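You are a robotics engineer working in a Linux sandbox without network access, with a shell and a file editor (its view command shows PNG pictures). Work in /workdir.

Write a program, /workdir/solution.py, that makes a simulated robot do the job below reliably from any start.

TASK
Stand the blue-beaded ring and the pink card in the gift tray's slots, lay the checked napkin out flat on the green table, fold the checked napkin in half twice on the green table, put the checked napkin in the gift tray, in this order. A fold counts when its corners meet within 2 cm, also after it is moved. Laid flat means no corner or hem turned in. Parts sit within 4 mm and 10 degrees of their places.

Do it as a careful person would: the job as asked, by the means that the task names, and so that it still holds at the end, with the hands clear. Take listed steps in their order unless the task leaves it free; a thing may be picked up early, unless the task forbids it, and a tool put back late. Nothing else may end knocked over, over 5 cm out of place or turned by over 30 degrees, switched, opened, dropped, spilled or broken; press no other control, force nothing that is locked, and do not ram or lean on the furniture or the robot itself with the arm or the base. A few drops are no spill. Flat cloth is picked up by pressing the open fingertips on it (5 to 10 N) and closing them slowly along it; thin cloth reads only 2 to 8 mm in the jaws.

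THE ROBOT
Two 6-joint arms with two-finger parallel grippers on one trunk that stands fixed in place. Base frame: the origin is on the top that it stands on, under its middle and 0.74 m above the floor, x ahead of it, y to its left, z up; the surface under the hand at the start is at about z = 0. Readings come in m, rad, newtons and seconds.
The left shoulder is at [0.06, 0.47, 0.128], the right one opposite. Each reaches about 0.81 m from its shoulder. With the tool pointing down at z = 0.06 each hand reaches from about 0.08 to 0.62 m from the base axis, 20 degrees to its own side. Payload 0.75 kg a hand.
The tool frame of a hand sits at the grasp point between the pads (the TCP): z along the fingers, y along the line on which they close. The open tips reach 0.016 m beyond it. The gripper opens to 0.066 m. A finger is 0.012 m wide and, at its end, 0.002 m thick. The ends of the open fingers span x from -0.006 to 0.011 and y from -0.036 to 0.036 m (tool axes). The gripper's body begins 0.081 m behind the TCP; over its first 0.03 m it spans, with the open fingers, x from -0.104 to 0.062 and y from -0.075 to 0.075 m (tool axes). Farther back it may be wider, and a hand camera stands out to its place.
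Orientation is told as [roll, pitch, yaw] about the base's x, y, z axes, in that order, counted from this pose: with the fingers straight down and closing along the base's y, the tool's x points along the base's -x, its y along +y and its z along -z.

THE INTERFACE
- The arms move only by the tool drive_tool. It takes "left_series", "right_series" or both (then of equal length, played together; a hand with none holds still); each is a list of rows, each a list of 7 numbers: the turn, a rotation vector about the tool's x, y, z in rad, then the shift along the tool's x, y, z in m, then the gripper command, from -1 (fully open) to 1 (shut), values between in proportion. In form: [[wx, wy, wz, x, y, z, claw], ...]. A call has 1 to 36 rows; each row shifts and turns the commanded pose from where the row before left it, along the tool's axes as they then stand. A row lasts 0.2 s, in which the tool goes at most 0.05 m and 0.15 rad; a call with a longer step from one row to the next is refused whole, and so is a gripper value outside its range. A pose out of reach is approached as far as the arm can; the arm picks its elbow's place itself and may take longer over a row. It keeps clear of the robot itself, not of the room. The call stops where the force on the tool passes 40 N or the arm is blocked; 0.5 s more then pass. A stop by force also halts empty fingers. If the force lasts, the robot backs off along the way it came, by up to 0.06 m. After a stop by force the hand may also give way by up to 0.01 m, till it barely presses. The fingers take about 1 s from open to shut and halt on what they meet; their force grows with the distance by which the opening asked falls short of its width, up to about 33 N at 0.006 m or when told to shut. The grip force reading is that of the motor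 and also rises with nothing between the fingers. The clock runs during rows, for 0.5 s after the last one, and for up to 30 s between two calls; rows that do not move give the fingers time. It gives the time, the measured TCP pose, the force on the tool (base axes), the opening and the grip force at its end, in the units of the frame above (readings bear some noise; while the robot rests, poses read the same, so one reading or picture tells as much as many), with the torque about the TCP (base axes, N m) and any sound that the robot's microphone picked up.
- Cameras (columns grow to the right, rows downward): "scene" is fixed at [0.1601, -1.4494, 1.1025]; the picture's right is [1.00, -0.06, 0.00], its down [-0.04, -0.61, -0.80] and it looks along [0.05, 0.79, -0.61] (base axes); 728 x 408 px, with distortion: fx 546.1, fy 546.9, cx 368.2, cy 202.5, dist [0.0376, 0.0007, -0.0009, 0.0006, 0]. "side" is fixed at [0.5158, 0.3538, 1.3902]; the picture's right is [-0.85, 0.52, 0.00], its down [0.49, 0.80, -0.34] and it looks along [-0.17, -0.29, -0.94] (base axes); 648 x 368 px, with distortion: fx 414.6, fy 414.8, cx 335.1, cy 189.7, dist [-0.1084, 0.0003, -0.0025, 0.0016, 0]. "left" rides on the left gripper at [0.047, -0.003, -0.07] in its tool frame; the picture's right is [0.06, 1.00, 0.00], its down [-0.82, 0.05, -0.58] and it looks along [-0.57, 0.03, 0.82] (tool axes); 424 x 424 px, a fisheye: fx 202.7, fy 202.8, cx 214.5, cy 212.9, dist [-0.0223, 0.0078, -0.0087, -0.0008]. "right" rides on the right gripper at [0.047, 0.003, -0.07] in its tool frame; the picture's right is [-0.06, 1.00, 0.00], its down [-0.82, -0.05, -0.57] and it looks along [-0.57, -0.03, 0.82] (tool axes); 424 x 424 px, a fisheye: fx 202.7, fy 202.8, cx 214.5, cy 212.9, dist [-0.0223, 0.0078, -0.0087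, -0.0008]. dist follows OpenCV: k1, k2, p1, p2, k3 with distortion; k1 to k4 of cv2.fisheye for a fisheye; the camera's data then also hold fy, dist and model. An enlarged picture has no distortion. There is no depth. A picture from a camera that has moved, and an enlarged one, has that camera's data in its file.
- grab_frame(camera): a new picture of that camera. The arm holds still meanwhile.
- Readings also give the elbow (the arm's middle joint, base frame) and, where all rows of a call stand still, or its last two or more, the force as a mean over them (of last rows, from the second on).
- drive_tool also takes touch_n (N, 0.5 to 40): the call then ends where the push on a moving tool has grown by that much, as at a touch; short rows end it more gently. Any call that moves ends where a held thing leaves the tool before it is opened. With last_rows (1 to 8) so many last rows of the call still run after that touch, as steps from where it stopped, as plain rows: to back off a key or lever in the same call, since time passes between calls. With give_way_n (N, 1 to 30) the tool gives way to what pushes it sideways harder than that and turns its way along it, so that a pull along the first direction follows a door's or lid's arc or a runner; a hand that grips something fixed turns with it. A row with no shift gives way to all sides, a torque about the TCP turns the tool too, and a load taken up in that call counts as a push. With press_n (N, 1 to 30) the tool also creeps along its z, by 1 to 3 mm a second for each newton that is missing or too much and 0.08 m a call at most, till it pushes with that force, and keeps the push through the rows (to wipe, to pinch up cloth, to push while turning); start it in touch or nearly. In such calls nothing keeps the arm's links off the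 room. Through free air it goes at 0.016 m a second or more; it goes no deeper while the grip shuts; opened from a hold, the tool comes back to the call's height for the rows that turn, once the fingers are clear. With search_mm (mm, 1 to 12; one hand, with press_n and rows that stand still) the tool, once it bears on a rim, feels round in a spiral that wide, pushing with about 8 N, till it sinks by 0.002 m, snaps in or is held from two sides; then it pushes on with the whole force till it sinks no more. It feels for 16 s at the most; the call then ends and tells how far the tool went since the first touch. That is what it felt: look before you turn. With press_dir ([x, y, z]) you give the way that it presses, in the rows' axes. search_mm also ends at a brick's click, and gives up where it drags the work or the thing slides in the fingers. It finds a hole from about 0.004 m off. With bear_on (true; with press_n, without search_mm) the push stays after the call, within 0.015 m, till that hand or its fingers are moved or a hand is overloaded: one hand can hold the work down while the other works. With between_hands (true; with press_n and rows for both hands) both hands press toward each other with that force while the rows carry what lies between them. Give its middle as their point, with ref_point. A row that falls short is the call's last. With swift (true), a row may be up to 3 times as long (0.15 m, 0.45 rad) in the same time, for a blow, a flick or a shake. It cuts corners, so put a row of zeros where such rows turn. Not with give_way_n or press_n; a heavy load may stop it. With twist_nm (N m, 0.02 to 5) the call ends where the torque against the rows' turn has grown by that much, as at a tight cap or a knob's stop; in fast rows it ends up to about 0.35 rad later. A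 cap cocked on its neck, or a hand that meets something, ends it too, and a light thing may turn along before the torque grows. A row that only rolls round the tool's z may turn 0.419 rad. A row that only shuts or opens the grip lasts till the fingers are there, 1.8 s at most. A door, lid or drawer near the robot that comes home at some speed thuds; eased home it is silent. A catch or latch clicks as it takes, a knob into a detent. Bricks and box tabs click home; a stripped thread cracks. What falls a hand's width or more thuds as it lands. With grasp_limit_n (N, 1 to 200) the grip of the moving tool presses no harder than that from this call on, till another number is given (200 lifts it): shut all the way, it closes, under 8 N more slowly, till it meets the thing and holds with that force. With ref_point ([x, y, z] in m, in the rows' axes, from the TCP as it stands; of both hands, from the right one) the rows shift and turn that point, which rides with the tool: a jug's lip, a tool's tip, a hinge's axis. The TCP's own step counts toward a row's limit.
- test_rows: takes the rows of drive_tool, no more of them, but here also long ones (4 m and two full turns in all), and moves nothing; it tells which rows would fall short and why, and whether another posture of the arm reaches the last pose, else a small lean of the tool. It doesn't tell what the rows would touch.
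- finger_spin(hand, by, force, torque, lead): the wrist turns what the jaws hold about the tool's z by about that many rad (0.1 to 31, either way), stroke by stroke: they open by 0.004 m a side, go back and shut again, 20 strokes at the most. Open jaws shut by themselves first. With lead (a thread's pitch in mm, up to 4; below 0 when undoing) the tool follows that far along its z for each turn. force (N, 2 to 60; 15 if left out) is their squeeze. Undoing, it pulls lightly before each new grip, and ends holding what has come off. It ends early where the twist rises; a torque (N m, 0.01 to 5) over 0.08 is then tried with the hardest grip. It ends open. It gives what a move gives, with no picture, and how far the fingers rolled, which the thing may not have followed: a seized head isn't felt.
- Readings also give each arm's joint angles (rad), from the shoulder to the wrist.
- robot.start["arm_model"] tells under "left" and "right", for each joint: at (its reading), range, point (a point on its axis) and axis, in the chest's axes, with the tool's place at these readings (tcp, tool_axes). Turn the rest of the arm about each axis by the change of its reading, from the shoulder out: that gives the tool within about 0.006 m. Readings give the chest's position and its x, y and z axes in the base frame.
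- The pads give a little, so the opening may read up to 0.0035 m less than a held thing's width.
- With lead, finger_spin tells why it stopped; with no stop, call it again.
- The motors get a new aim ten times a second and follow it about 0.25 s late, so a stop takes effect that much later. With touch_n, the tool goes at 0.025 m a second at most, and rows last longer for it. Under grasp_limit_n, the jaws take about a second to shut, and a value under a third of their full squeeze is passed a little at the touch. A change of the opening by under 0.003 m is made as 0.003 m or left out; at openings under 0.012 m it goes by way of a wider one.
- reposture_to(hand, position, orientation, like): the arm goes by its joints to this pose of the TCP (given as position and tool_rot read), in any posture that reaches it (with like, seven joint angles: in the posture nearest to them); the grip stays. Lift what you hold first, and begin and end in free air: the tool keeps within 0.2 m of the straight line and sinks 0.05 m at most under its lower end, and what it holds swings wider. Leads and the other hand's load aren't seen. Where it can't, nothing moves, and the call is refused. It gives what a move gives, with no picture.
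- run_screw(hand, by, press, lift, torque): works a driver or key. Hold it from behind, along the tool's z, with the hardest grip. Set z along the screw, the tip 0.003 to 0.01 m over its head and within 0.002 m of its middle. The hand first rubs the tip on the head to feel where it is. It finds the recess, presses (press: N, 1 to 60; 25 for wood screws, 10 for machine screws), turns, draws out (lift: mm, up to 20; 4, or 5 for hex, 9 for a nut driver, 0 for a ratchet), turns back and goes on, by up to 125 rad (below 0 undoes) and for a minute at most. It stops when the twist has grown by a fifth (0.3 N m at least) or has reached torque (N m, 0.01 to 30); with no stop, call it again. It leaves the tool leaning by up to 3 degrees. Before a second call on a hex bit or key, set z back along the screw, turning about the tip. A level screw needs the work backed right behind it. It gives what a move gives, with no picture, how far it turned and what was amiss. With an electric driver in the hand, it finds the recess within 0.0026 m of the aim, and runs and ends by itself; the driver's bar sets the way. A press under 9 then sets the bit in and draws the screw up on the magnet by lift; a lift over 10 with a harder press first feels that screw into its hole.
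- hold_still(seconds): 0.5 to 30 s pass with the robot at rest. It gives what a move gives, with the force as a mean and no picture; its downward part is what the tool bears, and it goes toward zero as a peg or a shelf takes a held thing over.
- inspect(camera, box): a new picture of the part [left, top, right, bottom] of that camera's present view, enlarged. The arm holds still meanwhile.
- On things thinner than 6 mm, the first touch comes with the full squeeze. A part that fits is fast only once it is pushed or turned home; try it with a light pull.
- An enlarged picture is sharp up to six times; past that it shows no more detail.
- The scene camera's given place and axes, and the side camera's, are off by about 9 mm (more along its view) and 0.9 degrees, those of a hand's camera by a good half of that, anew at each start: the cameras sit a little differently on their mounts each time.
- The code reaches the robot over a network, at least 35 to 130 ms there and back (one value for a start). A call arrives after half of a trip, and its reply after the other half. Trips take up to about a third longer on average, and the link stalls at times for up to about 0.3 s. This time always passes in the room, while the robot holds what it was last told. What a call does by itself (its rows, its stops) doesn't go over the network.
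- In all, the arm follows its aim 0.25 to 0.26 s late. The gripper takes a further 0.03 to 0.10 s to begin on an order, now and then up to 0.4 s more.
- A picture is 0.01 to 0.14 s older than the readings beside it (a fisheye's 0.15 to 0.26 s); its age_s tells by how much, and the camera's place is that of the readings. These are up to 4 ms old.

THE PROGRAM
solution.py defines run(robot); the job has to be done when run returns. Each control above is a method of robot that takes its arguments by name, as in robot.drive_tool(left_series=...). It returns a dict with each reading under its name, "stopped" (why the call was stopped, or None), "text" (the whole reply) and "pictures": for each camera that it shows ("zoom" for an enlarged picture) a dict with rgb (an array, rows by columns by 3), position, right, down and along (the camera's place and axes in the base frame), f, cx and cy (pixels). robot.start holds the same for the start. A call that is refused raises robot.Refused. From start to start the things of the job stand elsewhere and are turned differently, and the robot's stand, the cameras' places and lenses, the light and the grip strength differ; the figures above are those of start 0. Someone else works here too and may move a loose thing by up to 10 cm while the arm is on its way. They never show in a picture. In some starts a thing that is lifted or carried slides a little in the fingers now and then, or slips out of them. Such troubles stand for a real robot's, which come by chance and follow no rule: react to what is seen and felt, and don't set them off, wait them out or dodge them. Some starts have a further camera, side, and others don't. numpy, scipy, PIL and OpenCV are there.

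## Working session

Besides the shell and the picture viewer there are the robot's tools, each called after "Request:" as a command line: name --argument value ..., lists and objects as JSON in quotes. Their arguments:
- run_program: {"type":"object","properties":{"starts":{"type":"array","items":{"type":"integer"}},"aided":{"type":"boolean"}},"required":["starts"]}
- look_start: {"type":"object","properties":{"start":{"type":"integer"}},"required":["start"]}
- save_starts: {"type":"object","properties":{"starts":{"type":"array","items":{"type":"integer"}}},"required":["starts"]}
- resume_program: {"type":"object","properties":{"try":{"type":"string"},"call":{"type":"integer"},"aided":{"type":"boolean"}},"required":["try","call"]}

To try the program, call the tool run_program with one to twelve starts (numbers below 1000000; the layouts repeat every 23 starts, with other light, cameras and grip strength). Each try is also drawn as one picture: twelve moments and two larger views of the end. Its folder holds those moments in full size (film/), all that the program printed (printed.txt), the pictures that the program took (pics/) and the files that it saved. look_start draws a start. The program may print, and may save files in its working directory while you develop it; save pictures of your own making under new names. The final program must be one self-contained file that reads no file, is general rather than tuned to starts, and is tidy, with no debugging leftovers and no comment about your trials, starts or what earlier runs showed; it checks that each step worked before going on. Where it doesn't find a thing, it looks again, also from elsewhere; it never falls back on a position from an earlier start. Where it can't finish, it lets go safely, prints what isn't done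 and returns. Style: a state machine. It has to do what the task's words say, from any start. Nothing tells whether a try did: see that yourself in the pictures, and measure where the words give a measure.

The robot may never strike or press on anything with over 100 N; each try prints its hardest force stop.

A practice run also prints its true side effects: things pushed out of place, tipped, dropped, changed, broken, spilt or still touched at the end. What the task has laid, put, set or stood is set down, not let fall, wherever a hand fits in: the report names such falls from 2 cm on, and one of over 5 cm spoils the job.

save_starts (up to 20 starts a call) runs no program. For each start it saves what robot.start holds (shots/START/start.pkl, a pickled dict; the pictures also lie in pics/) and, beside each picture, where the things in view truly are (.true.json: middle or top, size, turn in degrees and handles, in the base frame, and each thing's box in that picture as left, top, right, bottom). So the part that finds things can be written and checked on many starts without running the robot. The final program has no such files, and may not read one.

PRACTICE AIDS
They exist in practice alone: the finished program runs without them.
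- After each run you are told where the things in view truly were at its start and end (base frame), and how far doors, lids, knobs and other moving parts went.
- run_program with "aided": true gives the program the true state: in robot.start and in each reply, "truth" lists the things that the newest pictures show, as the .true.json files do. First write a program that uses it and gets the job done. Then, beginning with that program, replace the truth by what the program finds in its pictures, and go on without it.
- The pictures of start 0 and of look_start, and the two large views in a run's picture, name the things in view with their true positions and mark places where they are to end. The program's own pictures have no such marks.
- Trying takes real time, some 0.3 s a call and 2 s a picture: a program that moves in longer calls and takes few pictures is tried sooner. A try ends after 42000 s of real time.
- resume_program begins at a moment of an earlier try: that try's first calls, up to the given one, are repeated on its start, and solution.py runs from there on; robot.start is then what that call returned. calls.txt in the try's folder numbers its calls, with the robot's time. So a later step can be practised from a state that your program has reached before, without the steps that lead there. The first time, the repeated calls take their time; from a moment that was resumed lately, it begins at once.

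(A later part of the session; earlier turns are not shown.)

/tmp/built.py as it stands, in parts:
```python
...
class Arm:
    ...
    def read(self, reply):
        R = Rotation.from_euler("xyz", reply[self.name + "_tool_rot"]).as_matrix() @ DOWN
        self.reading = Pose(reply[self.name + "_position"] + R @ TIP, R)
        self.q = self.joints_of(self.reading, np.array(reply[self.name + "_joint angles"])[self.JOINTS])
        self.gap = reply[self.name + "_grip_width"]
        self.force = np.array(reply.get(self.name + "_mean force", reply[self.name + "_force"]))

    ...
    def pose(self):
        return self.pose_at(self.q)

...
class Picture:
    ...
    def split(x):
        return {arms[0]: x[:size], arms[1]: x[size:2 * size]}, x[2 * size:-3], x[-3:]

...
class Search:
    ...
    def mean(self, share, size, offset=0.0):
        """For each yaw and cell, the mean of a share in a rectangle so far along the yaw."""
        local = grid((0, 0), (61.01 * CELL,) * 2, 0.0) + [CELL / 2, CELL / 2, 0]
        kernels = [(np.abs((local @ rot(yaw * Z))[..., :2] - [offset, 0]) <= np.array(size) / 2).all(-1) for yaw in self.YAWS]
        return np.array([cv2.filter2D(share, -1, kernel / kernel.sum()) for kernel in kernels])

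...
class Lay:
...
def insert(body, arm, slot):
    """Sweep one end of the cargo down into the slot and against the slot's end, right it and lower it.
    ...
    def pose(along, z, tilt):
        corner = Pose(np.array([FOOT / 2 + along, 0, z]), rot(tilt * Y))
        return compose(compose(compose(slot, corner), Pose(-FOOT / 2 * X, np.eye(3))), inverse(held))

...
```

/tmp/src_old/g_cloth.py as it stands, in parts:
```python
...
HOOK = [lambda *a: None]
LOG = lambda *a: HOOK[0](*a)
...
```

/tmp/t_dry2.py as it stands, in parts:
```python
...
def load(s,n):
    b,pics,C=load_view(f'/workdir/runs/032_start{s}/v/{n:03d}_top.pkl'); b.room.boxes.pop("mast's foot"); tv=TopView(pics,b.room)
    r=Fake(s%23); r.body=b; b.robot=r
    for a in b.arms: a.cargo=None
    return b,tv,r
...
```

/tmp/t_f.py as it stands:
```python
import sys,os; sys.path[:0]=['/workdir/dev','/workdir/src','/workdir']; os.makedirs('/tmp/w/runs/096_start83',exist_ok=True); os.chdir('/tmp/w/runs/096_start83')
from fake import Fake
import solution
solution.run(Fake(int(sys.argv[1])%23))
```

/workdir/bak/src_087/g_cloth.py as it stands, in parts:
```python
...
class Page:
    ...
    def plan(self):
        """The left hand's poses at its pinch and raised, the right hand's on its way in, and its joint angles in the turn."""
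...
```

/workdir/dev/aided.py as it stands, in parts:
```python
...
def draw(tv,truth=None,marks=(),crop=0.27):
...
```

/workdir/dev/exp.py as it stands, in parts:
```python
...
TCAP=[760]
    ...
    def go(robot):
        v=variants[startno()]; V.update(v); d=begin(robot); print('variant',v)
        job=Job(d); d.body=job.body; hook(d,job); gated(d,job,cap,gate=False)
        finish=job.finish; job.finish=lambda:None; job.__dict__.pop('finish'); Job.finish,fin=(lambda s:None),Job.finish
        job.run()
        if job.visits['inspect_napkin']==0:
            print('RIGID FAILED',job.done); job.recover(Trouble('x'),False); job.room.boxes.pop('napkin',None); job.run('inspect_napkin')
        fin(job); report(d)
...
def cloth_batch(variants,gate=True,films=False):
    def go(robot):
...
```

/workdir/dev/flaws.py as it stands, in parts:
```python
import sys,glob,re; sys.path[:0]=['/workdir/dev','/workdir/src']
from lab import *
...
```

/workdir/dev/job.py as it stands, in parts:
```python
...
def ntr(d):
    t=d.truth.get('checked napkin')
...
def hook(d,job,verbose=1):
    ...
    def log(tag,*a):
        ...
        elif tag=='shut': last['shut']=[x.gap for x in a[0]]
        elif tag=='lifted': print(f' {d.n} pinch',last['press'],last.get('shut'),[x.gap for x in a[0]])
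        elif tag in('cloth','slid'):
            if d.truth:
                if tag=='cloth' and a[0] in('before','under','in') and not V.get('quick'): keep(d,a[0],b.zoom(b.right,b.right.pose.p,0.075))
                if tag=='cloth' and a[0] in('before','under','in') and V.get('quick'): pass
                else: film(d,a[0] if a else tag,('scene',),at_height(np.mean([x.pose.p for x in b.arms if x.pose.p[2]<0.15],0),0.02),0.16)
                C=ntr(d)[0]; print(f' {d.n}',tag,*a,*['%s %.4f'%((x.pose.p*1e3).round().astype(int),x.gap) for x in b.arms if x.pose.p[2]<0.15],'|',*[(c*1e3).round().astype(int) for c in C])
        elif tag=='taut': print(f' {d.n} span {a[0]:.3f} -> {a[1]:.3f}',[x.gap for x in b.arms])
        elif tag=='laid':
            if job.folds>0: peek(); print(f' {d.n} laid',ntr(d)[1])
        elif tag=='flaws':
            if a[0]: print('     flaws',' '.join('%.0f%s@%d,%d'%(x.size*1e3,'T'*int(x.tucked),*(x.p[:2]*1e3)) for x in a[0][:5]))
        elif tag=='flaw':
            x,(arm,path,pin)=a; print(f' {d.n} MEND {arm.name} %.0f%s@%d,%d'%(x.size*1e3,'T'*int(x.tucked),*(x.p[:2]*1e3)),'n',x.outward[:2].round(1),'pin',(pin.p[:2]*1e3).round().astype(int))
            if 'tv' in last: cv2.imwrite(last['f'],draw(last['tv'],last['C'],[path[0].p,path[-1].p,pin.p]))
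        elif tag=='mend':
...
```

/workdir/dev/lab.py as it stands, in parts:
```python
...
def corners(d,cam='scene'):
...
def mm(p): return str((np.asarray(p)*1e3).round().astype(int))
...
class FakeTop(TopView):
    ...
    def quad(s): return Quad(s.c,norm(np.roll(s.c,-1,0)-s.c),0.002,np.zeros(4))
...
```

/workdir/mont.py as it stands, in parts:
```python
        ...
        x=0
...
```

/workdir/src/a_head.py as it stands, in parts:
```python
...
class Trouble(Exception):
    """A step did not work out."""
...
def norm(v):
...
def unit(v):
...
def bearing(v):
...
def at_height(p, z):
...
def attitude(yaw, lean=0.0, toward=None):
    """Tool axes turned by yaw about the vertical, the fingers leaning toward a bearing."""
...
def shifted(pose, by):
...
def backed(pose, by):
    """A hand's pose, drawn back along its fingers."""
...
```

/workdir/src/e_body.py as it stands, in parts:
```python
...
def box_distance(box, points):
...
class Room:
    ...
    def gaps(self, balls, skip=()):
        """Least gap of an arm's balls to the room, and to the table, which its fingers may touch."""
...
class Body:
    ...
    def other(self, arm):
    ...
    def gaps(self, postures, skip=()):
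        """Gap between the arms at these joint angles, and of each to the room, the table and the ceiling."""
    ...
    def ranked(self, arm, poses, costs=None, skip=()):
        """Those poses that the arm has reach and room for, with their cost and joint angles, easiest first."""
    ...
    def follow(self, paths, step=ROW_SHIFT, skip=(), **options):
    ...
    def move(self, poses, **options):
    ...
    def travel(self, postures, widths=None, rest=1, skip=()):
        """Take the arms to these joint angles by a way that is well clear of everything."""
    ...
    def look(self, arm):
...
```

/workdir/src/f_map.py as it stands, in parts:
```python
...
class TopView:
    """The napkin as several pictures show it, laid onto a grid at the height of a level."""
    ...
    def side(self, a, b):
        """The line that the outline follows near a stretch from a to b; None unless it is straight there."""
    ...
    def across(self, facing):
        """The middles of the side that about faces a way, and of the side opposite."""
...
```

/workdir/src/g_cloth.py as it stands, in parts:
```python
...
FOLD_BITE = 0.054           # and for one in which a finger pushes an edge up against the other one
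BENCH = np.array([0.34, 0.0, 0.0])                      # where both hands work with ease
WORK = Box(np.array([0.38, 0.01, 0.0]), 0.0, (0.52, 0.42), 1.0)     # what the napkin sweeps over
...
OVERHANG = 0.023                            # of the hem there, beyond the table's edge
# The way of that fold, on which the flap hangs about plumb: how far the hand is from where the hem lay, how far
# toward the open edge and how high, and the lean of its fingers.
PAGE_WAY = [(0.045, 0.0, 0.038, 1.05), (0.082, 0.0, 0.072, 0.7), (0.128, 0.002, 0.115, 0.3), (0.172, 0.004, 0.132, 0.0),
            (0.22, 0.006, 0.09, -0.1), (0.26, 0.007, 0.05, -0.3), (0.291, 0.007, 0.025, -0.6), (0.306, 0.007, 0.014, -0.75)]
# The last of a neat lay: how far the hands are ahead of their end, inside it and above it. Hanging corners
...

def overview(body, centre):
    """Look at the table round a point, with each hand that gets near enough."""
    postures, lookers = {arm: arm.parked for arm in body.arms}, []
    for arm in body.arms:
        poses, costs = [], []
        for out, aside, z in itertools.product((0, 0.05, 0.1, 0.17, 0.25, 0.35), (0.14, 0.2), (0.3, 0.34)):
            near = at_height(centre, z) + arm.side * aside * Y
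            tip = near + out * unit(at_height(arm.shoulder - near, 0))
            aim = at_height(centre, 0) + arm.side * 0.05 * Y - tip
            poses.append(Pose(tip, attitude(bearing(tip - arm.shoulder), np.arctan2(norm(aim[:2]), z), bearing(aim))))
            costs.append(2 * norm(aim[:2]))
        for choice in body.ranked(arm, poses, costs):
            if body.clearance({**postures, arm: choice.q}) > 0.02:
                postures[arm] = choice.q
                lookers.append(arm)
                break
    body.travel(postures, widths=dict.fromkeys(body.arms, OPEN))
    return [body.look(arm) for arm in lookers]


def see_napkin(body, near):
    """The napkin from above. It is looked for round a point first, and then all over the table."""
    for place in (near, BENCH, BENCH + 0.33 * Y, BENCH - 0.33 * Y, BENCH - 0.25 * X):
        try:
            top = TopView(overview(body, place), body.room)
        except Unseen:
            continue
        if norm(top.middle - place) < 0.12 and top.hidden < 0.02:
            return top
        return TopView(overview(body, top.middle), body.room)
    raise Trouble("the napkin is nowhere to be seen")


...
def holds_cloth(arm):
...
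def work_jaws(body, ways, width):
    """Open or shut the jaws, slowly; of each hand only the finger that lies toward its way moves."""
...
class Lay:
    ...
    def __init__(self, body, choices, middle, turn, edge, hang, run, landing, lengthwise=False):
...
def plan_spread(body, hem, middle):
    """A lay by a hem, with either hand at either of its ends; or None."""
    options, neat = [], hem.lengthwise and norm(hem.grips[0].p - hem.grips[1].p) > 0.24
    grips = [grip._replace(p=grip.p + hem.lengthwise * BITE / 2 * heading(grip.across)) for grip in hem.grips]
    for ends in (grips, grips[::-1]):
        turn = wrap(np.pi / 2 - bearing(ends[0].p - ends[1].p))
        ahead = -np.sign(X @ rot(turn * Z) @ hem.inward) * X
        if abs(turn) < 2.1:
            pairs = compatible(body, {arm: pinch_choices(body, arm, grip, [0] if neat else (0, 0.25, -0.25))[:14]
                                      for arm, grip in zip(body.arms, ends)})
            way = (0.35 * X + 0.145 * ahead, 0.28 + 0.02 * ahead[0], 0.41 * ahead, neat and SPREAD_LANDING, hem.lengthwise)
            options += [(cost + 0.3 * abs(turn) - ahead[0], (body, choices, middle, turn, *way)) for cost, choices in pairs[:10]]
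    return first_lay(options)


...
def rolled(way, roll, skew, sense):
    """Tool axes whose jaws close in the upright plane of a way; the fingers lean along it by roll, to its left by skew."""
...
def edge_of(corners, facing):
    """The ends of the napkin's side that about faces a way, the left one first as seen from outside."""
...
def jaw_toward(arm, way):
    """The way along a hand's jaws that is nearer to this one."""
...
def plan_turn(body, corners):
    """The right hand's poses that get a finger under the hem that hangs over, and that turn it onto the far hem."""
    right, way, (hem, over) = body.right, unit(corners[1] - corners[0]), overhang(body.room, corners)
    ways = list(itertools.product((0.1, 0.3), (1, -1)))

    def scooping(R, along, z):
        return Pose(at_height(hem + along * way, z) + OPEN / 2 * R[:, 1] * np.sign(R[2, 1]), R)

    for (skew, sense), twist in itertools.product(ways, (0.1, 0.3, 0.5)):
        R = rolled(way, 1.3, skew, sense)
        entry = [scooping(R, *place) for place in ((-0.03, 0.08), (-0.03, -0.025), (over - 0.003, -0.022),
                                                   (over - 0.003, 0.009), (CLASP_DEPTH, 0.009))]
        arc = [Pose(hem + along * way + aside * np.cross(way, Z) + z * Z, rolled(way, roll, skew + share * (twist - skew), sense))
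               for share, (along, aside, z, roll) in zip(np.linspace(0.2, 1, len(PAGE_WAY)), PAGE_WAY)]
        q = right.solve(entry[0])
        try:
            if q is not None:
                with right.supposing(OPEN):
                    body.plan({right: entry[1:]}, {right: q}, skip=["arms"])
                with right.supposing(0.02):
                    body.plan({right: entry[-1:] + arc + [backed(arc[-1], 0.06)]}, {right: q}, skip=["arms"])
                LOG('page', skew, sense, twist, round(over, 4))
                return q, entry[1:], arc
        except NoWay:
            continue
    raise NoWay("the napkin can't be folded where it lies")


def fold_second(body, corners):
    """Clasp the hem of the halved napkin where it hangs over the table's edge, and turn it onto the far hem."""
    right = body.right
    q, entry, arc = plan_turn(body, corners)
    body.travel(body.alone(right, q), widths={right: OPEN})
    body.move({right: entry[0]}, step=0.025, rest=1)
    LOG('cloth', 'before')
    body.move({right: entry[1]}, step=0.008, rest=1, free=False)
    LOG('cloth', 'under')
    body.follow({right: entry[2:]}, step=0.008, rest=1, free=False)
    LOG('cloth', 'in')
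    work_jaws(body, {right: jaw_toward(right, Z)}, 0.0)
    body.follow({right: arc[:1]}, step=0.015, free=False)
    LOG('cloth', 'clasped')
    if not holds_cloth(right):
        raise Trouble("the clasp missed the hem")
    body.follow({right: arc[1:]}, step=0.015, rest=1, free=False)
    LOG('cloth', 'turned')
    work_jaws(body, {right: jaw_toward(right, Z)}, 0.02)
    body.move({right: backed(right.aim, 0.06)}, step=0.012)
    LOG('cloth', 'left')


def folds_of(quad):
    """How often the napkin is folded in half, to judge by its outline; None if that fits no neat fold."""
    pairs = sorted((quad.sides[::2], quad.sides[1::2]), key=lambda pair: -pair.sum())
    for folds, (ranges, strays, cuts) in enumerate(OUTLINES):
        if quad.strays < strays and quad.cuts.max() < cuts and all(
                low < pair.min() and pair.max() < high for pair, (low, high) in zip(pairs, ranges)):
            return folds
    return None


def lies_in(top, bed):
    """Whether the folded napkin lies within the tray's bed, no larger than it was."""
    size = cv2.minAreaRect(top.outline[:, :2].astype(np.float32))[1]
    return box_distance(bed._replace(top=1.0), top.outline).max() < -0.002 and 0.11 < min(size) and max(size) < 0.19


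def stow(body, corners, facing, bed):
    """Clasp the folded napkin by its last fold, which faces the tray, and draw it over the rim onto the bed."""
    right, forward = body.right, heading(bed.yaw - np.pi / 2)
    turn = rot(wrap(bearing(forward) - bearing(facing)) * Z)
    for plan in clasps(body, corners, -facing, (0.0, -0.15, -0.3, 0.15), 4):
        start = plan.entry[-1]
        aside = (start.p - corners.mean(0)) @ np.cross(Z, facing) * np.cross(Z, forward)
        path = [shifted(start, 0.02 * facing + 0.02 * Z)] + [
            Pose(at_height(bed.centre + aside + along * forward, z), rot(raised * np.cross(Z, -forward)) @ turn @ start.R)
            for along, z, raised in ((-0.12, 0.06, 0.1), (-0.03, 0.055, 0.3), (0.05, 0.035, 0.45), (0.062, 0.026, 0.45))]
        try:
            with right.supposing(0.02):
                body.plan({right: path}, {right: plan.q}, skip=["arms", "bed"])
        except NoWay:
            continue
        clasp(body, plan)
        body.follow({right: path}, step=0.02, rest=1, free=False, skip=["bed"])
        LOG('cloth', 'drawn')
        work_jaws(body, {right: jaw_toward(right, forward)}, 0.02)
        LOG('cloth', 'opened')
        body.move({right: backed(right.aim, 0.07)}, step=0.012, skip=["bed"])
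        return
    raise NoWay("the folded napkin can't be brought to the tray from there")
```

```bash
cd /workdir; cat > /tmp/t_tip2.py <<'E'
import sys,glob,re; sys.path[:0]=['/workdir/dev','/workdir/src']
from lab import *
np.set_printoptions(linewidth=200)
def refl(p,a,u): 
    d=p-a; return a+2*(d@u)*u-d
for f in sorted(glob.glob('/tmp/tv/*.pkl')):
    top,C=pickle.load(open(f,'rb')); q=top.quad()
    if q.strays>0.0065: continue
    D=np.sort(norm(C[:,None]-C),1); C=C*[1,1,0]; Q=q.corners*[1,1,0]; mid=Q.mean(0); s=f[8:-4]
    if D.max()>0.1:
        near,far=top.across(unit(C.mean(0)-mid)); facing=unit(near-far); ends=edge_of(q.corners,facing); sp=edge_of(q.corners,-facing); u=unit(sp[0]-sp[1])
        for e in ends:
            along=np.cross(Z,facing); along*=np.sign(along@(e-mid)); ways=np.array([facing,along])
            T,ax=top.tip(e-0.006*ways.sum(0),ways); B=refl(T-SIDE*ax[0],sp[0]+0.002*facing,u)
            c=C[np.argsort(norm(C-e))[:2]]; m=(c[0]-c[1])@ways.T; est=(T-B)@ways.T; m=m*(1 if norm(m-est)<norm(m+est) else -1)
            s+=' | T-out %s est %s true %s pl %.2f'%(mm((T-e)@ways.T),mm(est),mm(m),top.plain[0])
        print(s)
    else:
        k=norm(Q-C.mean(0)).argmin(); e=q.corners[k]; w=[unit(e-q.corners[k-1]),unit(e-q.corners[(k+1)%4])]
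        ways=np.array([w[0],np.cross(Z,w[0])*np.sign(np.cross(Z,w[0])@w[1])])
        T,ax=top.tip(e-0.006*ways.sum(0),ways); s+=' Q T-out %s'%mm((T-e)@ways.T)
        for j in (0,1):
            a=q.corners[k-1] if j==0 else q.corners[(k+1)%4]; u=unit(a-q.corners[(k+2)%4])
            s+=' B%d %s'%(j,mm((refl(T-SIDE*ax[j],a+0.004*ways[j],u)-e)@ways.T))
        _,Ct=pickle.load(open(f,'rb')); print(s,'true',*[mm((c-e)@ways.T) for c in Ct[np.argsort(-Ct[:,2])]],'pl %.2f'%top.plain[0])
E
python /tmp/t_tip2.py
```

```text
Traceback (most recent call last):
  File "/tmp/t_tip2.py", line 25, in <module>
    _,Ct=pickle.load(open(f,'rb')); print(s,'true',*[mm((c-e)@ways.T) for c in Ct[np.argsort(-Ct[:,2])]],'pl %.2f'%top.plain[0])
                                                                                                         ~~~~~~~~~^~~~~~~~~~~~~
TypeError: only length-1 arrays can be converted to Python scalars
```

```bash
cd /workdir; sed -i 's/top.plain\[0\]/top.plain[0].min()/' /tmp/t_tip2.py; python /tmp/t_tip2.py
```

```text
087_61_326 Q T-out [-12  -2] B0 [ 15 -23] B1 [ -6 -16] true [ -7 -10] [-13 -20] [ -4 -11] [-15  -3] pl 0.50
087_61_337 Q T-out [-15   2] B0 [ 17 -24] B1 [  8 -18] true [ -5 -10] [-11 -20] [ -2 -11] [-14  -3] pl 0.53
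088_61_323 Q T-out [-16  -5] B0 [14 -4] B1 [-29   4] true [-19  -9] [-7 -2] [-17  -6] [-6 -4] pl 0.58
088_61_334 Q T-out [-15  -4] B0 [17 -1] B1 [-22   4] true [-14 -10] [-3 -2] [-14  -6] [-1 -4] pl 0.58
088_61_364 Q T-out [-3  3] B0 [ 6 -1] B1 [ 1 11] true [-5 -3] [ 1 -4] [-27  -4] [-25  -3] pl 0.60
089_61_323 Q T-out [-5 -1] B0 [ 1 -6] B1 [-4 -5] true [-8 -5] [-5 -8] [-6 -5] [-6 -7] pl 0.60
089_61_334 Q T-out [-5 -1] B0 [ 3 -3] B1 [ 0 -2] true [-7 -6] [-3 -8] [-4 -5] [-4 -7] pl 0.59
089_61_351 Q T-out [-6 -1] B0 [-2  2] B1 [13 -7] true [-9 -5] [-5 -6] [-6 -4] [-6 -5] pl 0.60
089_61_380 Q T-out [-1  1] B0 [10  9] B1 [9 4] true [ 1 -6] [ 5 -6] [ 2 -6] [ 5 -7] pl 0.60
090_70_281 | T-out [0 1] est [1 4] true [14 -2] pl 0.60 | T-out [0 0] est [ 7 -6] true [ 4 -2] pl 0.61
090_70_293 | T-out [  1 -17] est [-4 -2] true [-12   2] pl 0.59 | T-out [3 2] est [  2 -13] true [ 5 -2] pl 0.59
090_70_312 | T-out [-4  1] est [-18  30] true [-6 -2] pl 0.56 | T-out [-2 -3] est [ 6 -5] true [ 2 -3] pl 0.57
090_70_541 | T-out [-1  0] est [2 4] true [-4  2] pl 0.61 | T-out [0 0] est [3 0] true [ 7 -8] pl 0.60
090_70_553 | T-out [2 3] est [  2 -10] true [2 0] pl 0.58 | T-out [ 0 -2] est [-8  3] true [-7  8] pl 0.58
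090_71_479 | T-out [1 1] est [4 3] true [27 15] pl 0.60 | T-out [ 1 -2] est [ 6 -1] true [ 7 -8] pl 0.60
090_71_490 | T-out [0 4] est [1 0] true [25 18] pl 0.57 | T-out [ 0 -2] est [-7 10] true [-6  9] pl 0.56
090_72_409 | T-out [-2 -1] est [5 5] true [5 3] pl 0.62 | T-out [1 0] est [ 7 -2] true [ 7 -1] pl 0.61
090_72_421 | T-out [0 4] est [-3  3] true [-5 -1] pl 0.59 | T-out [-1 -3] est [ 4 -1] true [ 6 -2] pl 0.57
090_72_448 Q T-out [-13  -1] B0 [  4 -17] B1 [  7 -11] true [-15  -2] [-41  -1] [-16  -7] [-18 -14] pl 0.57
090_72_459 Q T-out [-11   0] B0 [  7 -18] B1 [ 10 -10] true [-31  -6] [-4 -7] [ -5 -13] [ -7 -19] pl 0.51
090_72_488 Q T-out [-8  0] B0 [13 -1] B1 [15 -7] true [  1 -12] [-18 -10] [  0 -17] [ -1 -22] pl 0.56
090_73_278 | T-out [-1  0] est [3 3] true [2 0] pl 0.60 | T-out [-1 -1] est [ 3 -2] true [ 3 -4] pl 0.58
090_73_289 | T-out [2 1] est [ 4 -6] true [ 1 -1] pl 0.59 | T-out [-1 -2] est [3 1] true [ 4 -4] pl 0.58
090_73_315 Q T-out [-1  0] B0 [ 5 -1] B1 [ 13 -16] true [-10  -5] [-5 -5] [-10 -12] [ -8 -14] pl 0.60
090_73_326 Q T-out [-2  1] B0 [5 5] B1 [ 13 -12] true [-6 -5] [ 0 -5] [ -5 -12] [ -2 -14] pl 0.60
090_73_355 Q T-out [2 2] B0 [14  4] B1 [ 25 -10] true [ 7 -5] [ 0 -5] [  7 -12] [  9 -13] pl 0.58
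090_74_394 | T-out [-2 -1] est [3 8] true [7 2] pl 0.62 | T-out [-1 -2] est [4 0] true [ 8 -8] pl 0.59
090_74_406 | T-out [1 2] est [-3 -4] true [-3 -5] pl 0.60 | T-out [ 1 -3] est [-7  0] true [-7  8] pl 0.61
090_74_433 Q T-out [-17   0] B0 [ 14 -18] B1 [-30  25] true [-24  -6] [  1 -11] [ -2 -16] [-5 -6] pl 0.39
090_74_444 Q T-out [-16   2] B0 [ 19 -17] B1 [-1 -4] true [-20  -3] [ 4 -3] [  2 -12] [-1 -2] pl 0.48
090_74_474 Q T-out [3 4] B0 [ -4 -21] B1 [ 42 -17] true [-27   0] [ 0 -2] [ -2 -15] [-1 -8] pl 0.53
090_75_400 | T-out [-2  0] est [2 6] true [22 18] pl 0.61 | T-out [-2 -2] est [4 2] true [ 4 -5] pl 0.61
090_75_411 | T-out [-1  1] est [ 1 -1] true [19 20] pl 0.59 | T-out [-2 -3] est [-5  7] true [-4  3] pl 0.60
090_75_452 Q T-out [  3 -13] B0 [-42 -95] B1 [ 88 -85] true [-58  -1] [-27 -35] [-11 -41] [-10 -35] pl 0.19
090_78_234 | T-out [-2 -1] est [2 5] true [-6  3] pl 0.61 | T-out [-1 -1] est [0 3] true [-7  1] pl 0.60
090_78_532 | T-out [-1  1] est [1 7] true [25 15] pl 0.61 | T-out [-1  0] est [5 0] true [ 1 -3] pl 0.58
090_78_544 | T-out [1 2] est [-14   8] true [-21 -16] pl 0.56 | T-out [ 0 -3] est [ 3 -8] true [ 1 -3] pl 0.61
090_78_567 | T-out [2 3] est [-11   4] true [-19 -17] pl 0.56 | T-out [0 0] est [ 4 -9] true [ 0 -2] pl 0.60
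090_80_400 | T-out [-1  2] est [2 7] true [ 5 -1] pl 0.58 | T-out [-2 -2] est [ 6 -2] true [ 2 -8] pl 0.59
090_80_411 | T-out [0 2] est [-14   5] true [-2  1] pl 0.58 | T-out [ 0 -2] est [-7 -3] true [ 3 -9] pl 0.59
090_80_430 | T-out [ 0 -2] est [-19  13] true [-2  0] pl 0.57 | T-out [0 0] est [ -2 -11] true [ 2 -7] pl 0.59
090_80_567 | T-out [-2  0] est [1 7] true [6 3] pl 0.59 | T-out [-1 -2] est [ 4 -1] true [3 1] pl 0.59
090_80_578 | T-out [-1  1] est [-9  2] true [-5 -3] pl 0.60 | T-out [ 0 -2] est [-8  2] true [-2 -1] pl 0.60
090_80_597 | T-out [-1 -3] est [-12   5] true [-6 -3] pl 0.59 | T-out [ 0 -1] est [-3 -7] true [-1 -1] pl 0.59
093_61_307 | T-out [ 0 -2] est [10  1] true [ 5 -2] pl 0.55 | T-out [-2 -1] est [5 0] true [ 2 -2] pl 0.54
093_61_333 Q T-out [ -3 -10] B0 [2 5] B1 [-23   3] true [ -4 -15] [-7  0] [ -2 -23] [-5 -2] pl 0.58
094_61_307 | T-out [-1 -1] est [7 1] true [ 5 -2] pl 0.58 | T-out [-1  0] est [5 0] true [ 3 -1] pl 0.57
095_84_124 | T-out [-2  3] est [-4 11] true [3 3] pl 0.61 | T-out [-1 -3] est [3 1] true [ 6 -4] pl 0.60
095_84_135 | T-out [-1  4] est [-1 -3] true [-2 -3] pl 0.61 | T-out [-2 -3] est [-9  7] true [-5  5] pl 0.58
095_84_164 Q T-out [-11 -18] B0 [ 10 -52] B1 [13 19] true [-18   5] [-14   6] [-4 -3] [ 0 -8] pl 0.58
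```

```bash
cd /workdir; python - <<'E'
p='src/g_cloth.py'; s=open(p).read()
a=s.index('def overview(body, centre):'); b=s.index('def see_napkin')
s=s[:a]+'''def lookout(body, arm, centre, others):
    """Joint angles for a look at the table round a point, clear of the other arm at all of these; or None."""
    poses, costs = [], []
    for out, aside, z in itertools.product((0, 0.05, 0.1, 0.17, 0.25, 0.35), (0.14, 0.2), (0.3, 0.34)):
        near = at_height(centre, z) + arm.side * aside * Y
        tip = near + out * unit(at_height(arm.shoulder - near, 0))
        aim = at_height(centre, 0) + arm.side * 0.05 * Y - tip
        poses.append(Pose(tip, attitude(bearing(tip - arm.shoulder), np.arctan2(norm(aim[:2]), z), bearing(aim))))
        costs.append(2 * norm(aim[:2]))
    return next((choice.q for choice in body.ranked(arm, poses, costs)
                 if all(body.gaps({arm: choice.q, body.other(arm): q})[0, :3].min() > 0.02 for q in others)), None)


def overview(body, centre):
    """Look at the table round a point, with each hand that gets near enough."""
    postures, lookers = {arm: arm.parked for arm in body.arms}, []
    for arm in body.arms:
        q = lookout(body, arm, centre, [postures[body.other(arm)]])
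        if q is not None:
            postures[arm] = q
            lookers.append(arm)
    body.travel(postures, widths=dict.fromkeys(body.arms, OPEN))
    return [body.look(arm) for arm in lookers]


'''+s[b:]
s=s.replace('''PAGE_WAY = [(0.045, 0.0, 0.038, 1.05), (0.082, 0.0, 0.072, 0.7), (0.128, 0.002, 0.115, 0.3), (0.172, 0.004, 0.132, 0.0),
            (0.22, 0.006, 0.09, -0.1), (0.26, 0.007, 0.05, -0.3), (0.291, 0.007, 0.025, -0.6), (0.306, 0.007, 0.014, -0.75)]''',
'''PAGE_WAY = [(0.045, 0.038, 1.05), (0.082, 0.072, 0.7), (0.128, 0.115, 0.3), (0.172, 0.132, 0.0),
            (0.22, 0.09, -0.1), (0.262, 0.05, -0.3), (0.294, 0.025, -0.6), (0.309, 0.014, -0.75)]''')
s=s.replace('''# The way of that fold, on which the flap hangs about plumb: how far the hand is from where the hem lay, how far
# toward the open edge and how high, and the lean of its fingers.''','''# The way of that fold, on which the flap hangs about plumb: how far the hand is from where the hem lay, how high,
# and the lean of its fingers.''')
s=s.replace('''        arc = [Pose(hem + along * way + aside * np.cross(way, Z) + z * Z, rolled(way, roll, skew + share * (twist - skew), sense))
               for share, (along, aside, z, roll) in zip(np.linspace(0.2, 1, len(PAGE_WAY)), PAGE_WAY)]''','''        arc = [Pose(at_height(hem + along * way, z), rolled(way, roll, skew + share * (twist - skew), sense))
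               for share, (along, z, roll) in zip(np.linspace(0.2, 1, len(PAGE_WAY)), PAGE_WAY)]''')
s=s.replace('''                    body.plan({right: entry[-1:] + arc + [backed(arc[-1], 0.06)]}, {right: q}, skip=["arms"])
                LOG('page', skew, sense, twist, round(over, 4))
                return q, entry[1:], arc''','''                    rows = body.plan({right: entry[-1:] + arc + [backed(arc[-1], 0.06)]}, {right: q}, skip=["arms"])[right]
                LOG('page', skew, sense, twist, round(over, 4))
                post = lookout(body, body.left, (corners[1] + corners.mean(0)) / 2, rows)
                if post is not None:
                    return {body.left: post, right: q}, entry[1:], arc''')
s=s.replace('''"""The right hand's poses that get a finger under the hem that hangs over, and that turn it onto the far hem."""''','''"""Postures to begin with, and the right hand's poses that get a finger under the hem and turn it onto the far hem."""''')
a=s.index('def fold_second'); b=s.index('def folds_of')
s=s[:a]+'''def flap_miss(body, goal, ways):
    """How far the flap's corner is from its goal; a flap that lies askew has its corner to that side."""
    top = TopView([body.look(body.left)], body.room, 0.009)
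    askew = top.tip(goal, ways)[1][0] - ways[0]
    miss = at_height(top.tip(goal - 0.003 * ways[0] + 0.12 * askew, ways)[0] - goal, 0)
    LOG('miss', top, goal, ways, askew, miss)
    return miss


def fold_second(body, corners):
    """Clasp the hem of the halved napkin where it hangs over the table's edge, and turn it onto the far hem.

    The left hand watches; where the flap lands amiss, it is raised and laid again before it is let go."""
    right = body.right
    postures, entry, arc = plan_turn(body, corners)
    body.travel(postures, widths={right: OPEN})
    ways = unit(corners[1] - corners[[0, 2]])
    goal = TopView([body.look(body.left)], body.room, 0.005).tip(corners[1] - 0.002 * ways.sum(0), ways)[0] - 0.002 * ways[1]
    body.move({right: entry[0]}, step=0.025, rest=1)
    LOG('cloth', 'before')
    body.move({right: entry[1]}, step=0.008, rest=1, free=False)
    LOG('cloth', 'under')
    body.follow({right: entry[2:]}, step=0.008, rest=1, free=False)
    LOG('cloth', 'in')
    work_jaws(body, {right: jaw_toward(right, Z)}, 0.0)
    body.follow({right: arc[:1]}, step=0.015, free=False)
    LOG('cloth', 'clasped')
    if not holds_cloth(right):
        raise Trouble("the clasp missed the hem")
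    body.follow({right: arc[1:]}, step=0.015, rest=1, free=False)
    shift = np.zeros(3)
    for _ in range(3):
        miss = flap_miss(body, goal, ways)
        if norm(miss) < 0.004:
            break
        raised = [shifted(pose, shift) for pose in arc[-2:3:-1]]
        shift = np.clip(shift - miss, -0.022, 0.022)
        body.follow({right: raised + [shifted(pose, shift) for pose in arc[4:]]}, step=0.015, rest=1, free=False)
    LOG('cloth', 'turned')
    work_jaws(body, {right: jaw_toward(right, Z)}, 0.02)
    body.move({right: backed(right.aim, 0.06)}, step=0.012)
    LOG('cloth', 'left')
    flap_miss(body, goal, ways)  # dev


'''+s[b:]
s=s.replace("way = (0.35 * X + 0.145 * ahead,","way = (BENCH + 0.145 * ahead,").replace("BENCH = np.array([0.34, 0.0, 0.0]) ","BENCH = np.array([0.35, 0.02, 0.0])")
open(p,'w').write(s)
p='dev/job.py'; s=open(p).read()
s=s.replace("        elif tag=='taut': print","""        elif tag=='miss':
            tv,goal,ways,askew,miss=a; C=ntr(d)[0]; w=lambda v:(np.asarray(v)@ways.T*1e3).round().astype(int)
            print(f' {d.n} MISS',w(miss),'askew',w(0.17*askew)[1],'plain %.2f %.2f'%(tv.plain[0].min(),tv.plain[1]),'hand',w(b.right.pose.p-goal),'|',*['%s z%.0f'%(w(c-goal),c[2]*1e3) for c in C[np.argsort(-C[:,2])]])
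            cv2.imwrite(f'v/{d.n:03d}_miss.png',draw(tv,C,[goal,goal+miss],0.17))
        elif tag=='taut': print""")
open(p,'w').write(s)
E
grep -n "BENCH" src/*.py | cut -c1-170; cat dev/dry.sh; cat /tmp/t_lane.py
cat > /tmp/t_in.py <<'E'
import sys; sys.path[:0]=['/workdir/dev','/workdir/src']
from lab import *
for f in '087/61/359 088/61/364 089/61/380 090/72/488 090/73/355 090/74/474'.split():
    r,s,c=f.split('/'); b,P,C=pickle.load(open(f'/workdir/runs/{r}_start{s}/v/{c}_top.pkl','rb')); top,C=pickle.load(open(f'/tmp/tv/{r}_{s}_{c}.pkl','rb')); bed=b.room.boxes['bed']
    print(f,lies_in(top,bed),mm(cv2.minAreaRect(top.outline[:, :2].astype(np.float32))[1]),box_distance(bed._replace(top=1.0), top.outline).max().round(4),top.hidden,mm(top.middle-bed.centre),mm(top.quad().sides),top.quad().strays)
    top.rgb=top.rgb.astype(float); cv2.imwrite(f'/tmp/in_{r}_{s}.png',draw(top,C,crop=0.16))
E
python /tmp/t_in.py; python mont.py 3 400 /tmp/in_*.png
```

```text
src/g_cloth.py:9:BENCH = np.array([0.35, 0.02, 0.0])                     # where both hands work with ease
src/g_cloth.py:63:    for place in (near, BENCH, BENCH + 0.33 * Y, BENCH - 0.33 * Y, BENCH - 0.25 * X):
src/g_cloth.py:240:    offset = at_height(BENCH - np.mean([arm.pose.p for arm in arms], axis=0), 0)
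src/g_cloth.py:402:            way = (BENCH + 0.145 * ahead, 0.28 + 0.02 * ahead[0], 0.41 * ahead, neat and SPREAD_LANDING, hem.lengthwise)
src/i_job.py:5:BENCH_SIDE = np.array([0.19, 0.26, 0.0])        # round here the things are looked for first
src/i_job.py:39:        self.napkin = BENCH         # where it was last seen or laid
src/i_job.py:82:            frame = spot(room, name, pictures, BENCH_SIDE, 0.5)
src/i_job.py:84:                find(body, name, BENCH_SIDE)
src/i_job.py:189:                self.used, self.napkin = [arm.pose.p for arm in body.arms], BENCH
src/i_job.py:195:        self.napkin = BENCH
src/i_job.py:218:        self.folds, self.facing, self.napkin = 1, X, BENCH
#!/bin/bash
cd /workdir/dev; export OMP_NUM_THREADS=1 OPENBLAS_NUM_THREADS=1
echo "$@" | tr ' ' '\n' | xargs -P2 -I{} sh -c 'python dry.py {} 2>&1 | grep -v "CHECK\|^\[" | cut -c1-330 | tr "\n" " " | sed "s/\(end [0-9]*\).*/\1/; s/=== start//"; echo' | grep . | sort -n
import sys; sys.path[:0]=['/workdir/dev','/workdir/src']
from lab import *
from fake import Fake
import g_cloth
for run,s in (('090_start72/c421.pkl',72),('090_start73/c289.pkl',73)):
    n,st,T,job,state=pickle.load(open('/workdir/runs/'+run,'rb')); b=job.body
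    r=Fake(s%23); r.body=b; b.robot=r; b.room.boxes.pop("mast's foot"); i_job.half_at_edge=lambda top,m,w: rectangle(m,bearing(w),(0.34,0.17),0.0)
    print(state,b.room.table.round(3),job.tray.round(3),[(c.round(3),a) for c,a in lane(b.room)])
    print({k:v for k,v in T['green table_top'].items()})
    fake_tops(job); job.folds=1; job.facing=X; job.napkin=np.array([0.305,0,0]); job.visits=Counter()
    def ov(body,c):
        t=r.t; p=overview0(body,c); print('  overview',[(x.arm.name,x.arm.pose.p.round(2)) for x in p],round(r.t-t)); return p
    overview0=g_cloth.overview; i_job.overview=ov
    i_job.TopView=lambda p,room,l: FakeTop(job.napkin,bearing(job.facing),(0.17,0.34))
    log=HOOK[0]; HOOK[0]=lambda tag,*a:(print('t',round(r.t),'cpu',round(time.process_time(),1),end=' ') if tag=='state' else None,log(tag,*a))
    i_job.STATES['block_back']=State(0,None); Job.finish=lambda s:None; job.run('inspect_napkin')
087/61/359 False [188 190] -0.0031 0.0 [10 29  2] [176 190 179 160] 0.012308421682812624
088/61/364 True [177 178] -0.0037 0.0 [16  8  2] [175 168 172 167] 0.0057262914606173625
089/61/380 True [172 171] -0.0145 0.0 [13 -5  2] [166 165 169 172] 0.001877265690644824
090/72/488 True [177 173] -0.0083 0.0 [16  6  2] [161 163 172 177] 0.004527873795244124
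090/73/355 False [177 171] -0.0009 0.0 [24 -2  2] [168 164 166 177] 0.002508658420178349
090/74/474 True [176 177] -0.0097 0.0 [20  3  2] [167 161 174 177] 0.005219387287599761
```

View /workdir/pics/m.png

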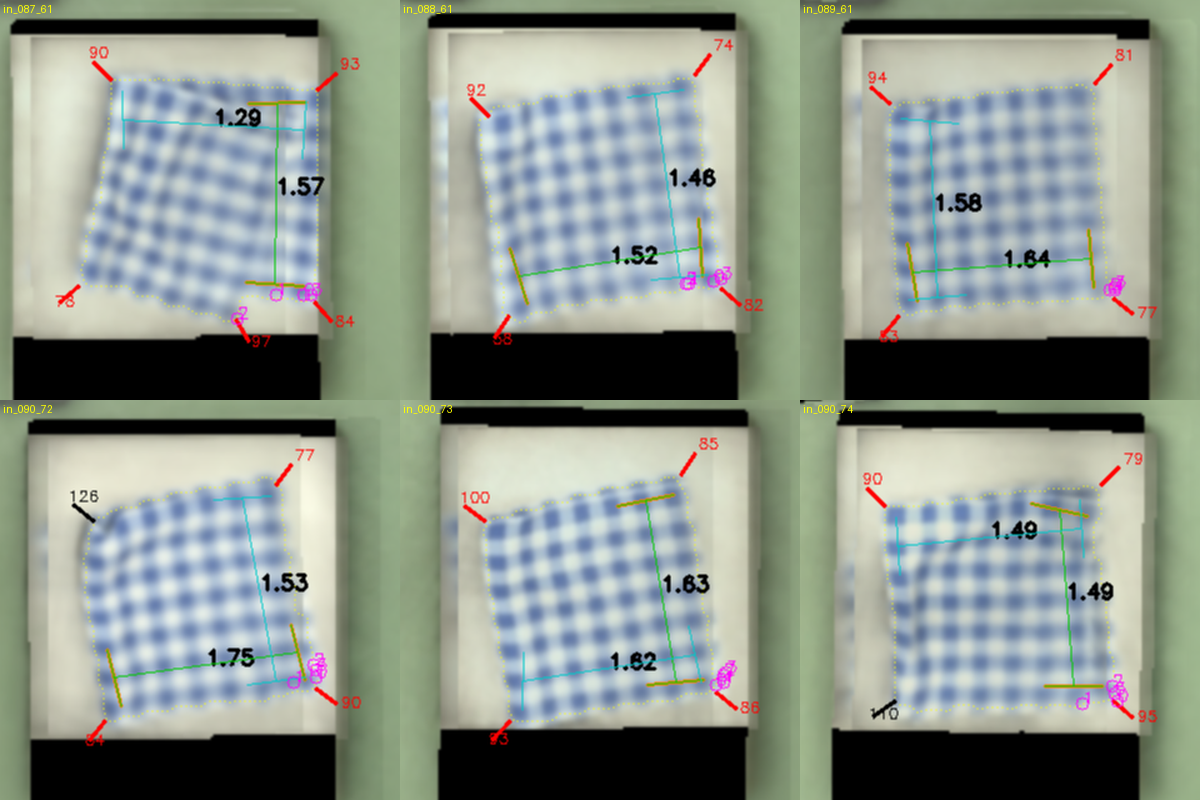

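```bash
cd /workdir; python - <<'E'
p='src/g_cloth.py'; s=open(p).read()
s=s.replace("return box_distance(bed._replace(top=1.0), top.outline).max() < -0.002 and 0.11 < min(size) and max(size) < 0.19",
"inside = box_distance(bed._replace(top=1.0), top.outline).max() < 0.004 and top.hidden < 0.12\n    return inside and 0.15 < min(size) and max(size) < 0.19")
s=s.replace("aside = (start.p - corners.mean(0)) @ np.cross(Z, facing) * np.cross(Z, forward)","aside = ((start.p - corners.mean(0)) @ np.cross(Z, facing) - 0.014) * np.cross(Z, forward)")
open(p,'w').write(s)
E
python - <<'E'
import re
s=open('/tmp/t_lane.py').read()
s=s.replace("    log=HOOK[0];","    g_cloth.flap_miss=lambda body,goal,ways:(print('  post',body.left.pose.p.round(2),goal.round(2),round(r.t)),np.array([0.008,-0.012,0]))[1]\n    class TV:\n        def __init__(s,*a): pass\n        def tip(s,p,w): return p,w\n    g_cloth.TopView=TV; job.mended=[]; FakeTop.flaws=lambda s:[]\n    log=HOOK[0];")
open('/tmp/t_lane.py','w').write(s)
E
python /tmp/t_lane.py 2>&1 | cut -c1-200; cat /tmp/t_dry2.py | head -30
```

```text
second_fold [-0.     0.75   0.631  0.076  0.622] [ 0.339 -0.332  0.003] [(array([ 0.332, -0.003,  0.   ]), 0.5), (array([ 0.188, -0.096,  0.   ]), 0.36), (array([ 0.058, -0.138,  0.   ]), 0.22)]
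{'name': 'green table', 'top': [0.33, 0.005, 0.0], 'size': [1.23, 0.81], 'yaw': -90.0}
t 0 cpu 0.6 state inspect_napkin
t 0 cpu 0.6 state place_napkin
t 11 cpu 1.6 state inspect_napkin
t 11 cpu 1.6 state to_edge
t 29 cpu 3.9 state second_fold
  overview [('left', array([0.12, 0.05, 0.3 ])), ('right', array([ 0.13, -0.28,  0.3 ]))] 3
page 0.1 1 0.1 0.029
  post [0.15 0.04 0.3 ] [ 0.24 -0.18  0.  ] 52
  post [0.15 0.04 0.3 ] [ 0.24 -0.18  0.  ] 56
  post [0.15 0.04 0.3 ] [ 0.24 -0.18  0.  ] 61
  post [0.15 0.04 0.3 ] [ 0.24 -0.18  0.  ] 68
t 68 cpu 5.1 state inspect_napkin
t 68 cpu 5.1 state place_napkin
t 82 cpu 5.7 state inspect_napkin
t 82 cpu 5.7 state stow_napkin
page [[0.1, -0.2, -1.0, 0.0], [0.6, -0.2, -0.8, 0.1], [-0.2, 0.8, -0.6, -1.0]]
t 118 cpu 6.4 state inspect_napkin
Traceback (most recent call last):
  File "/tmp/t_lane.py", line 21, in <module>
    i_job.STATES['block_back']=State(0,None); Job.finish=lambda s:None; job.run('inspect_napkin')
                                                                        ~~~~~~~^^^^^^^^^^^^^^^^^^
  File "/workdir/src/i_job.py", line 53, in run
    state = getattr(self, state)()
  File "/workdir/src/i_job.py", line 158, in inspect_napkin
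    if self.folds == 2 and lies_in(top, self.room.boxes["bed"]):
                           ~~~~~~~^^^^^^^^^^^^^^^^^^^^^^^^^^^^^
  File "/workdir/src/g_cloth.py", line 709, in lies_in
    inside = box_distance(bed._replace(top=1.0), top.outline).max() < 0.004 and top.hidden < 0.12
                                                                                ^^^^^^^^^^
AttributeError: 'FakeTop' object has no attribute 'hidden'
import sys; sys.path[:0]=['/workdir','/workdir/dev','/workdir/src']
from job import *
from fake import Fake
import g_cloth
def load(s,n):
    b,pics,C=load_view(f'/workdir/runs/032_start{s}/v/{n:03d}_top.pkl'); b.room.boxes.pop("mast's foot"); tv=TopView(pics,b.room)
    r=Fake(s%23); r.body=b; b.robot=r
    for a in b.arms: a.cargo=None
    return b,tv,r
for s,n in((23,201),(23,248),(37,268),(44,321),(34,225)):
  for flip in (False,True):
    b,tv,r=load(s,n); t=time.time()
    for h in tv.hems()[:10]:
        lay=plan_spread(b,h,tv.middle,flip)
        if lay: break
    spread(b,lay,h); print(s,n,'ear',has_ear(tv.quad()),'spread',flip,h.lengthwise,h.inward.round(1),bool(lay.landing),lay.ahead,round(r.t),'cpu',round(time.time()-t,1))
  b,tv,r=load(s,n); q=tv.quad()
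  if folds_of(q)==0:
        t=time.time(); fold_first(b,q.corners); print('  fold',round(r.t),round(time.time()-t,1))
```

```bash
cd /workdir; cat > solution.py <<'E'
import sys; sys.path.insert(0,'/workdir/dev')
from exp import *
TCAP[0]=340
A={'watch':1}; B={'watch':1,'inset':0.009,'bite':0.03,'way':[(0.0,0.03,0.85),(0.008,0.022,0.85),(0.022,0.012,0.5),(0.032,0.006,0.0)]}
run=cloth_batch({94:A,95:B,97:A,98:B,83:A,84:B},gate=False)
E
timeout 100 python /tmp/t_f.py 94 2>&1 | tail -3
```

```text
(no output)
```

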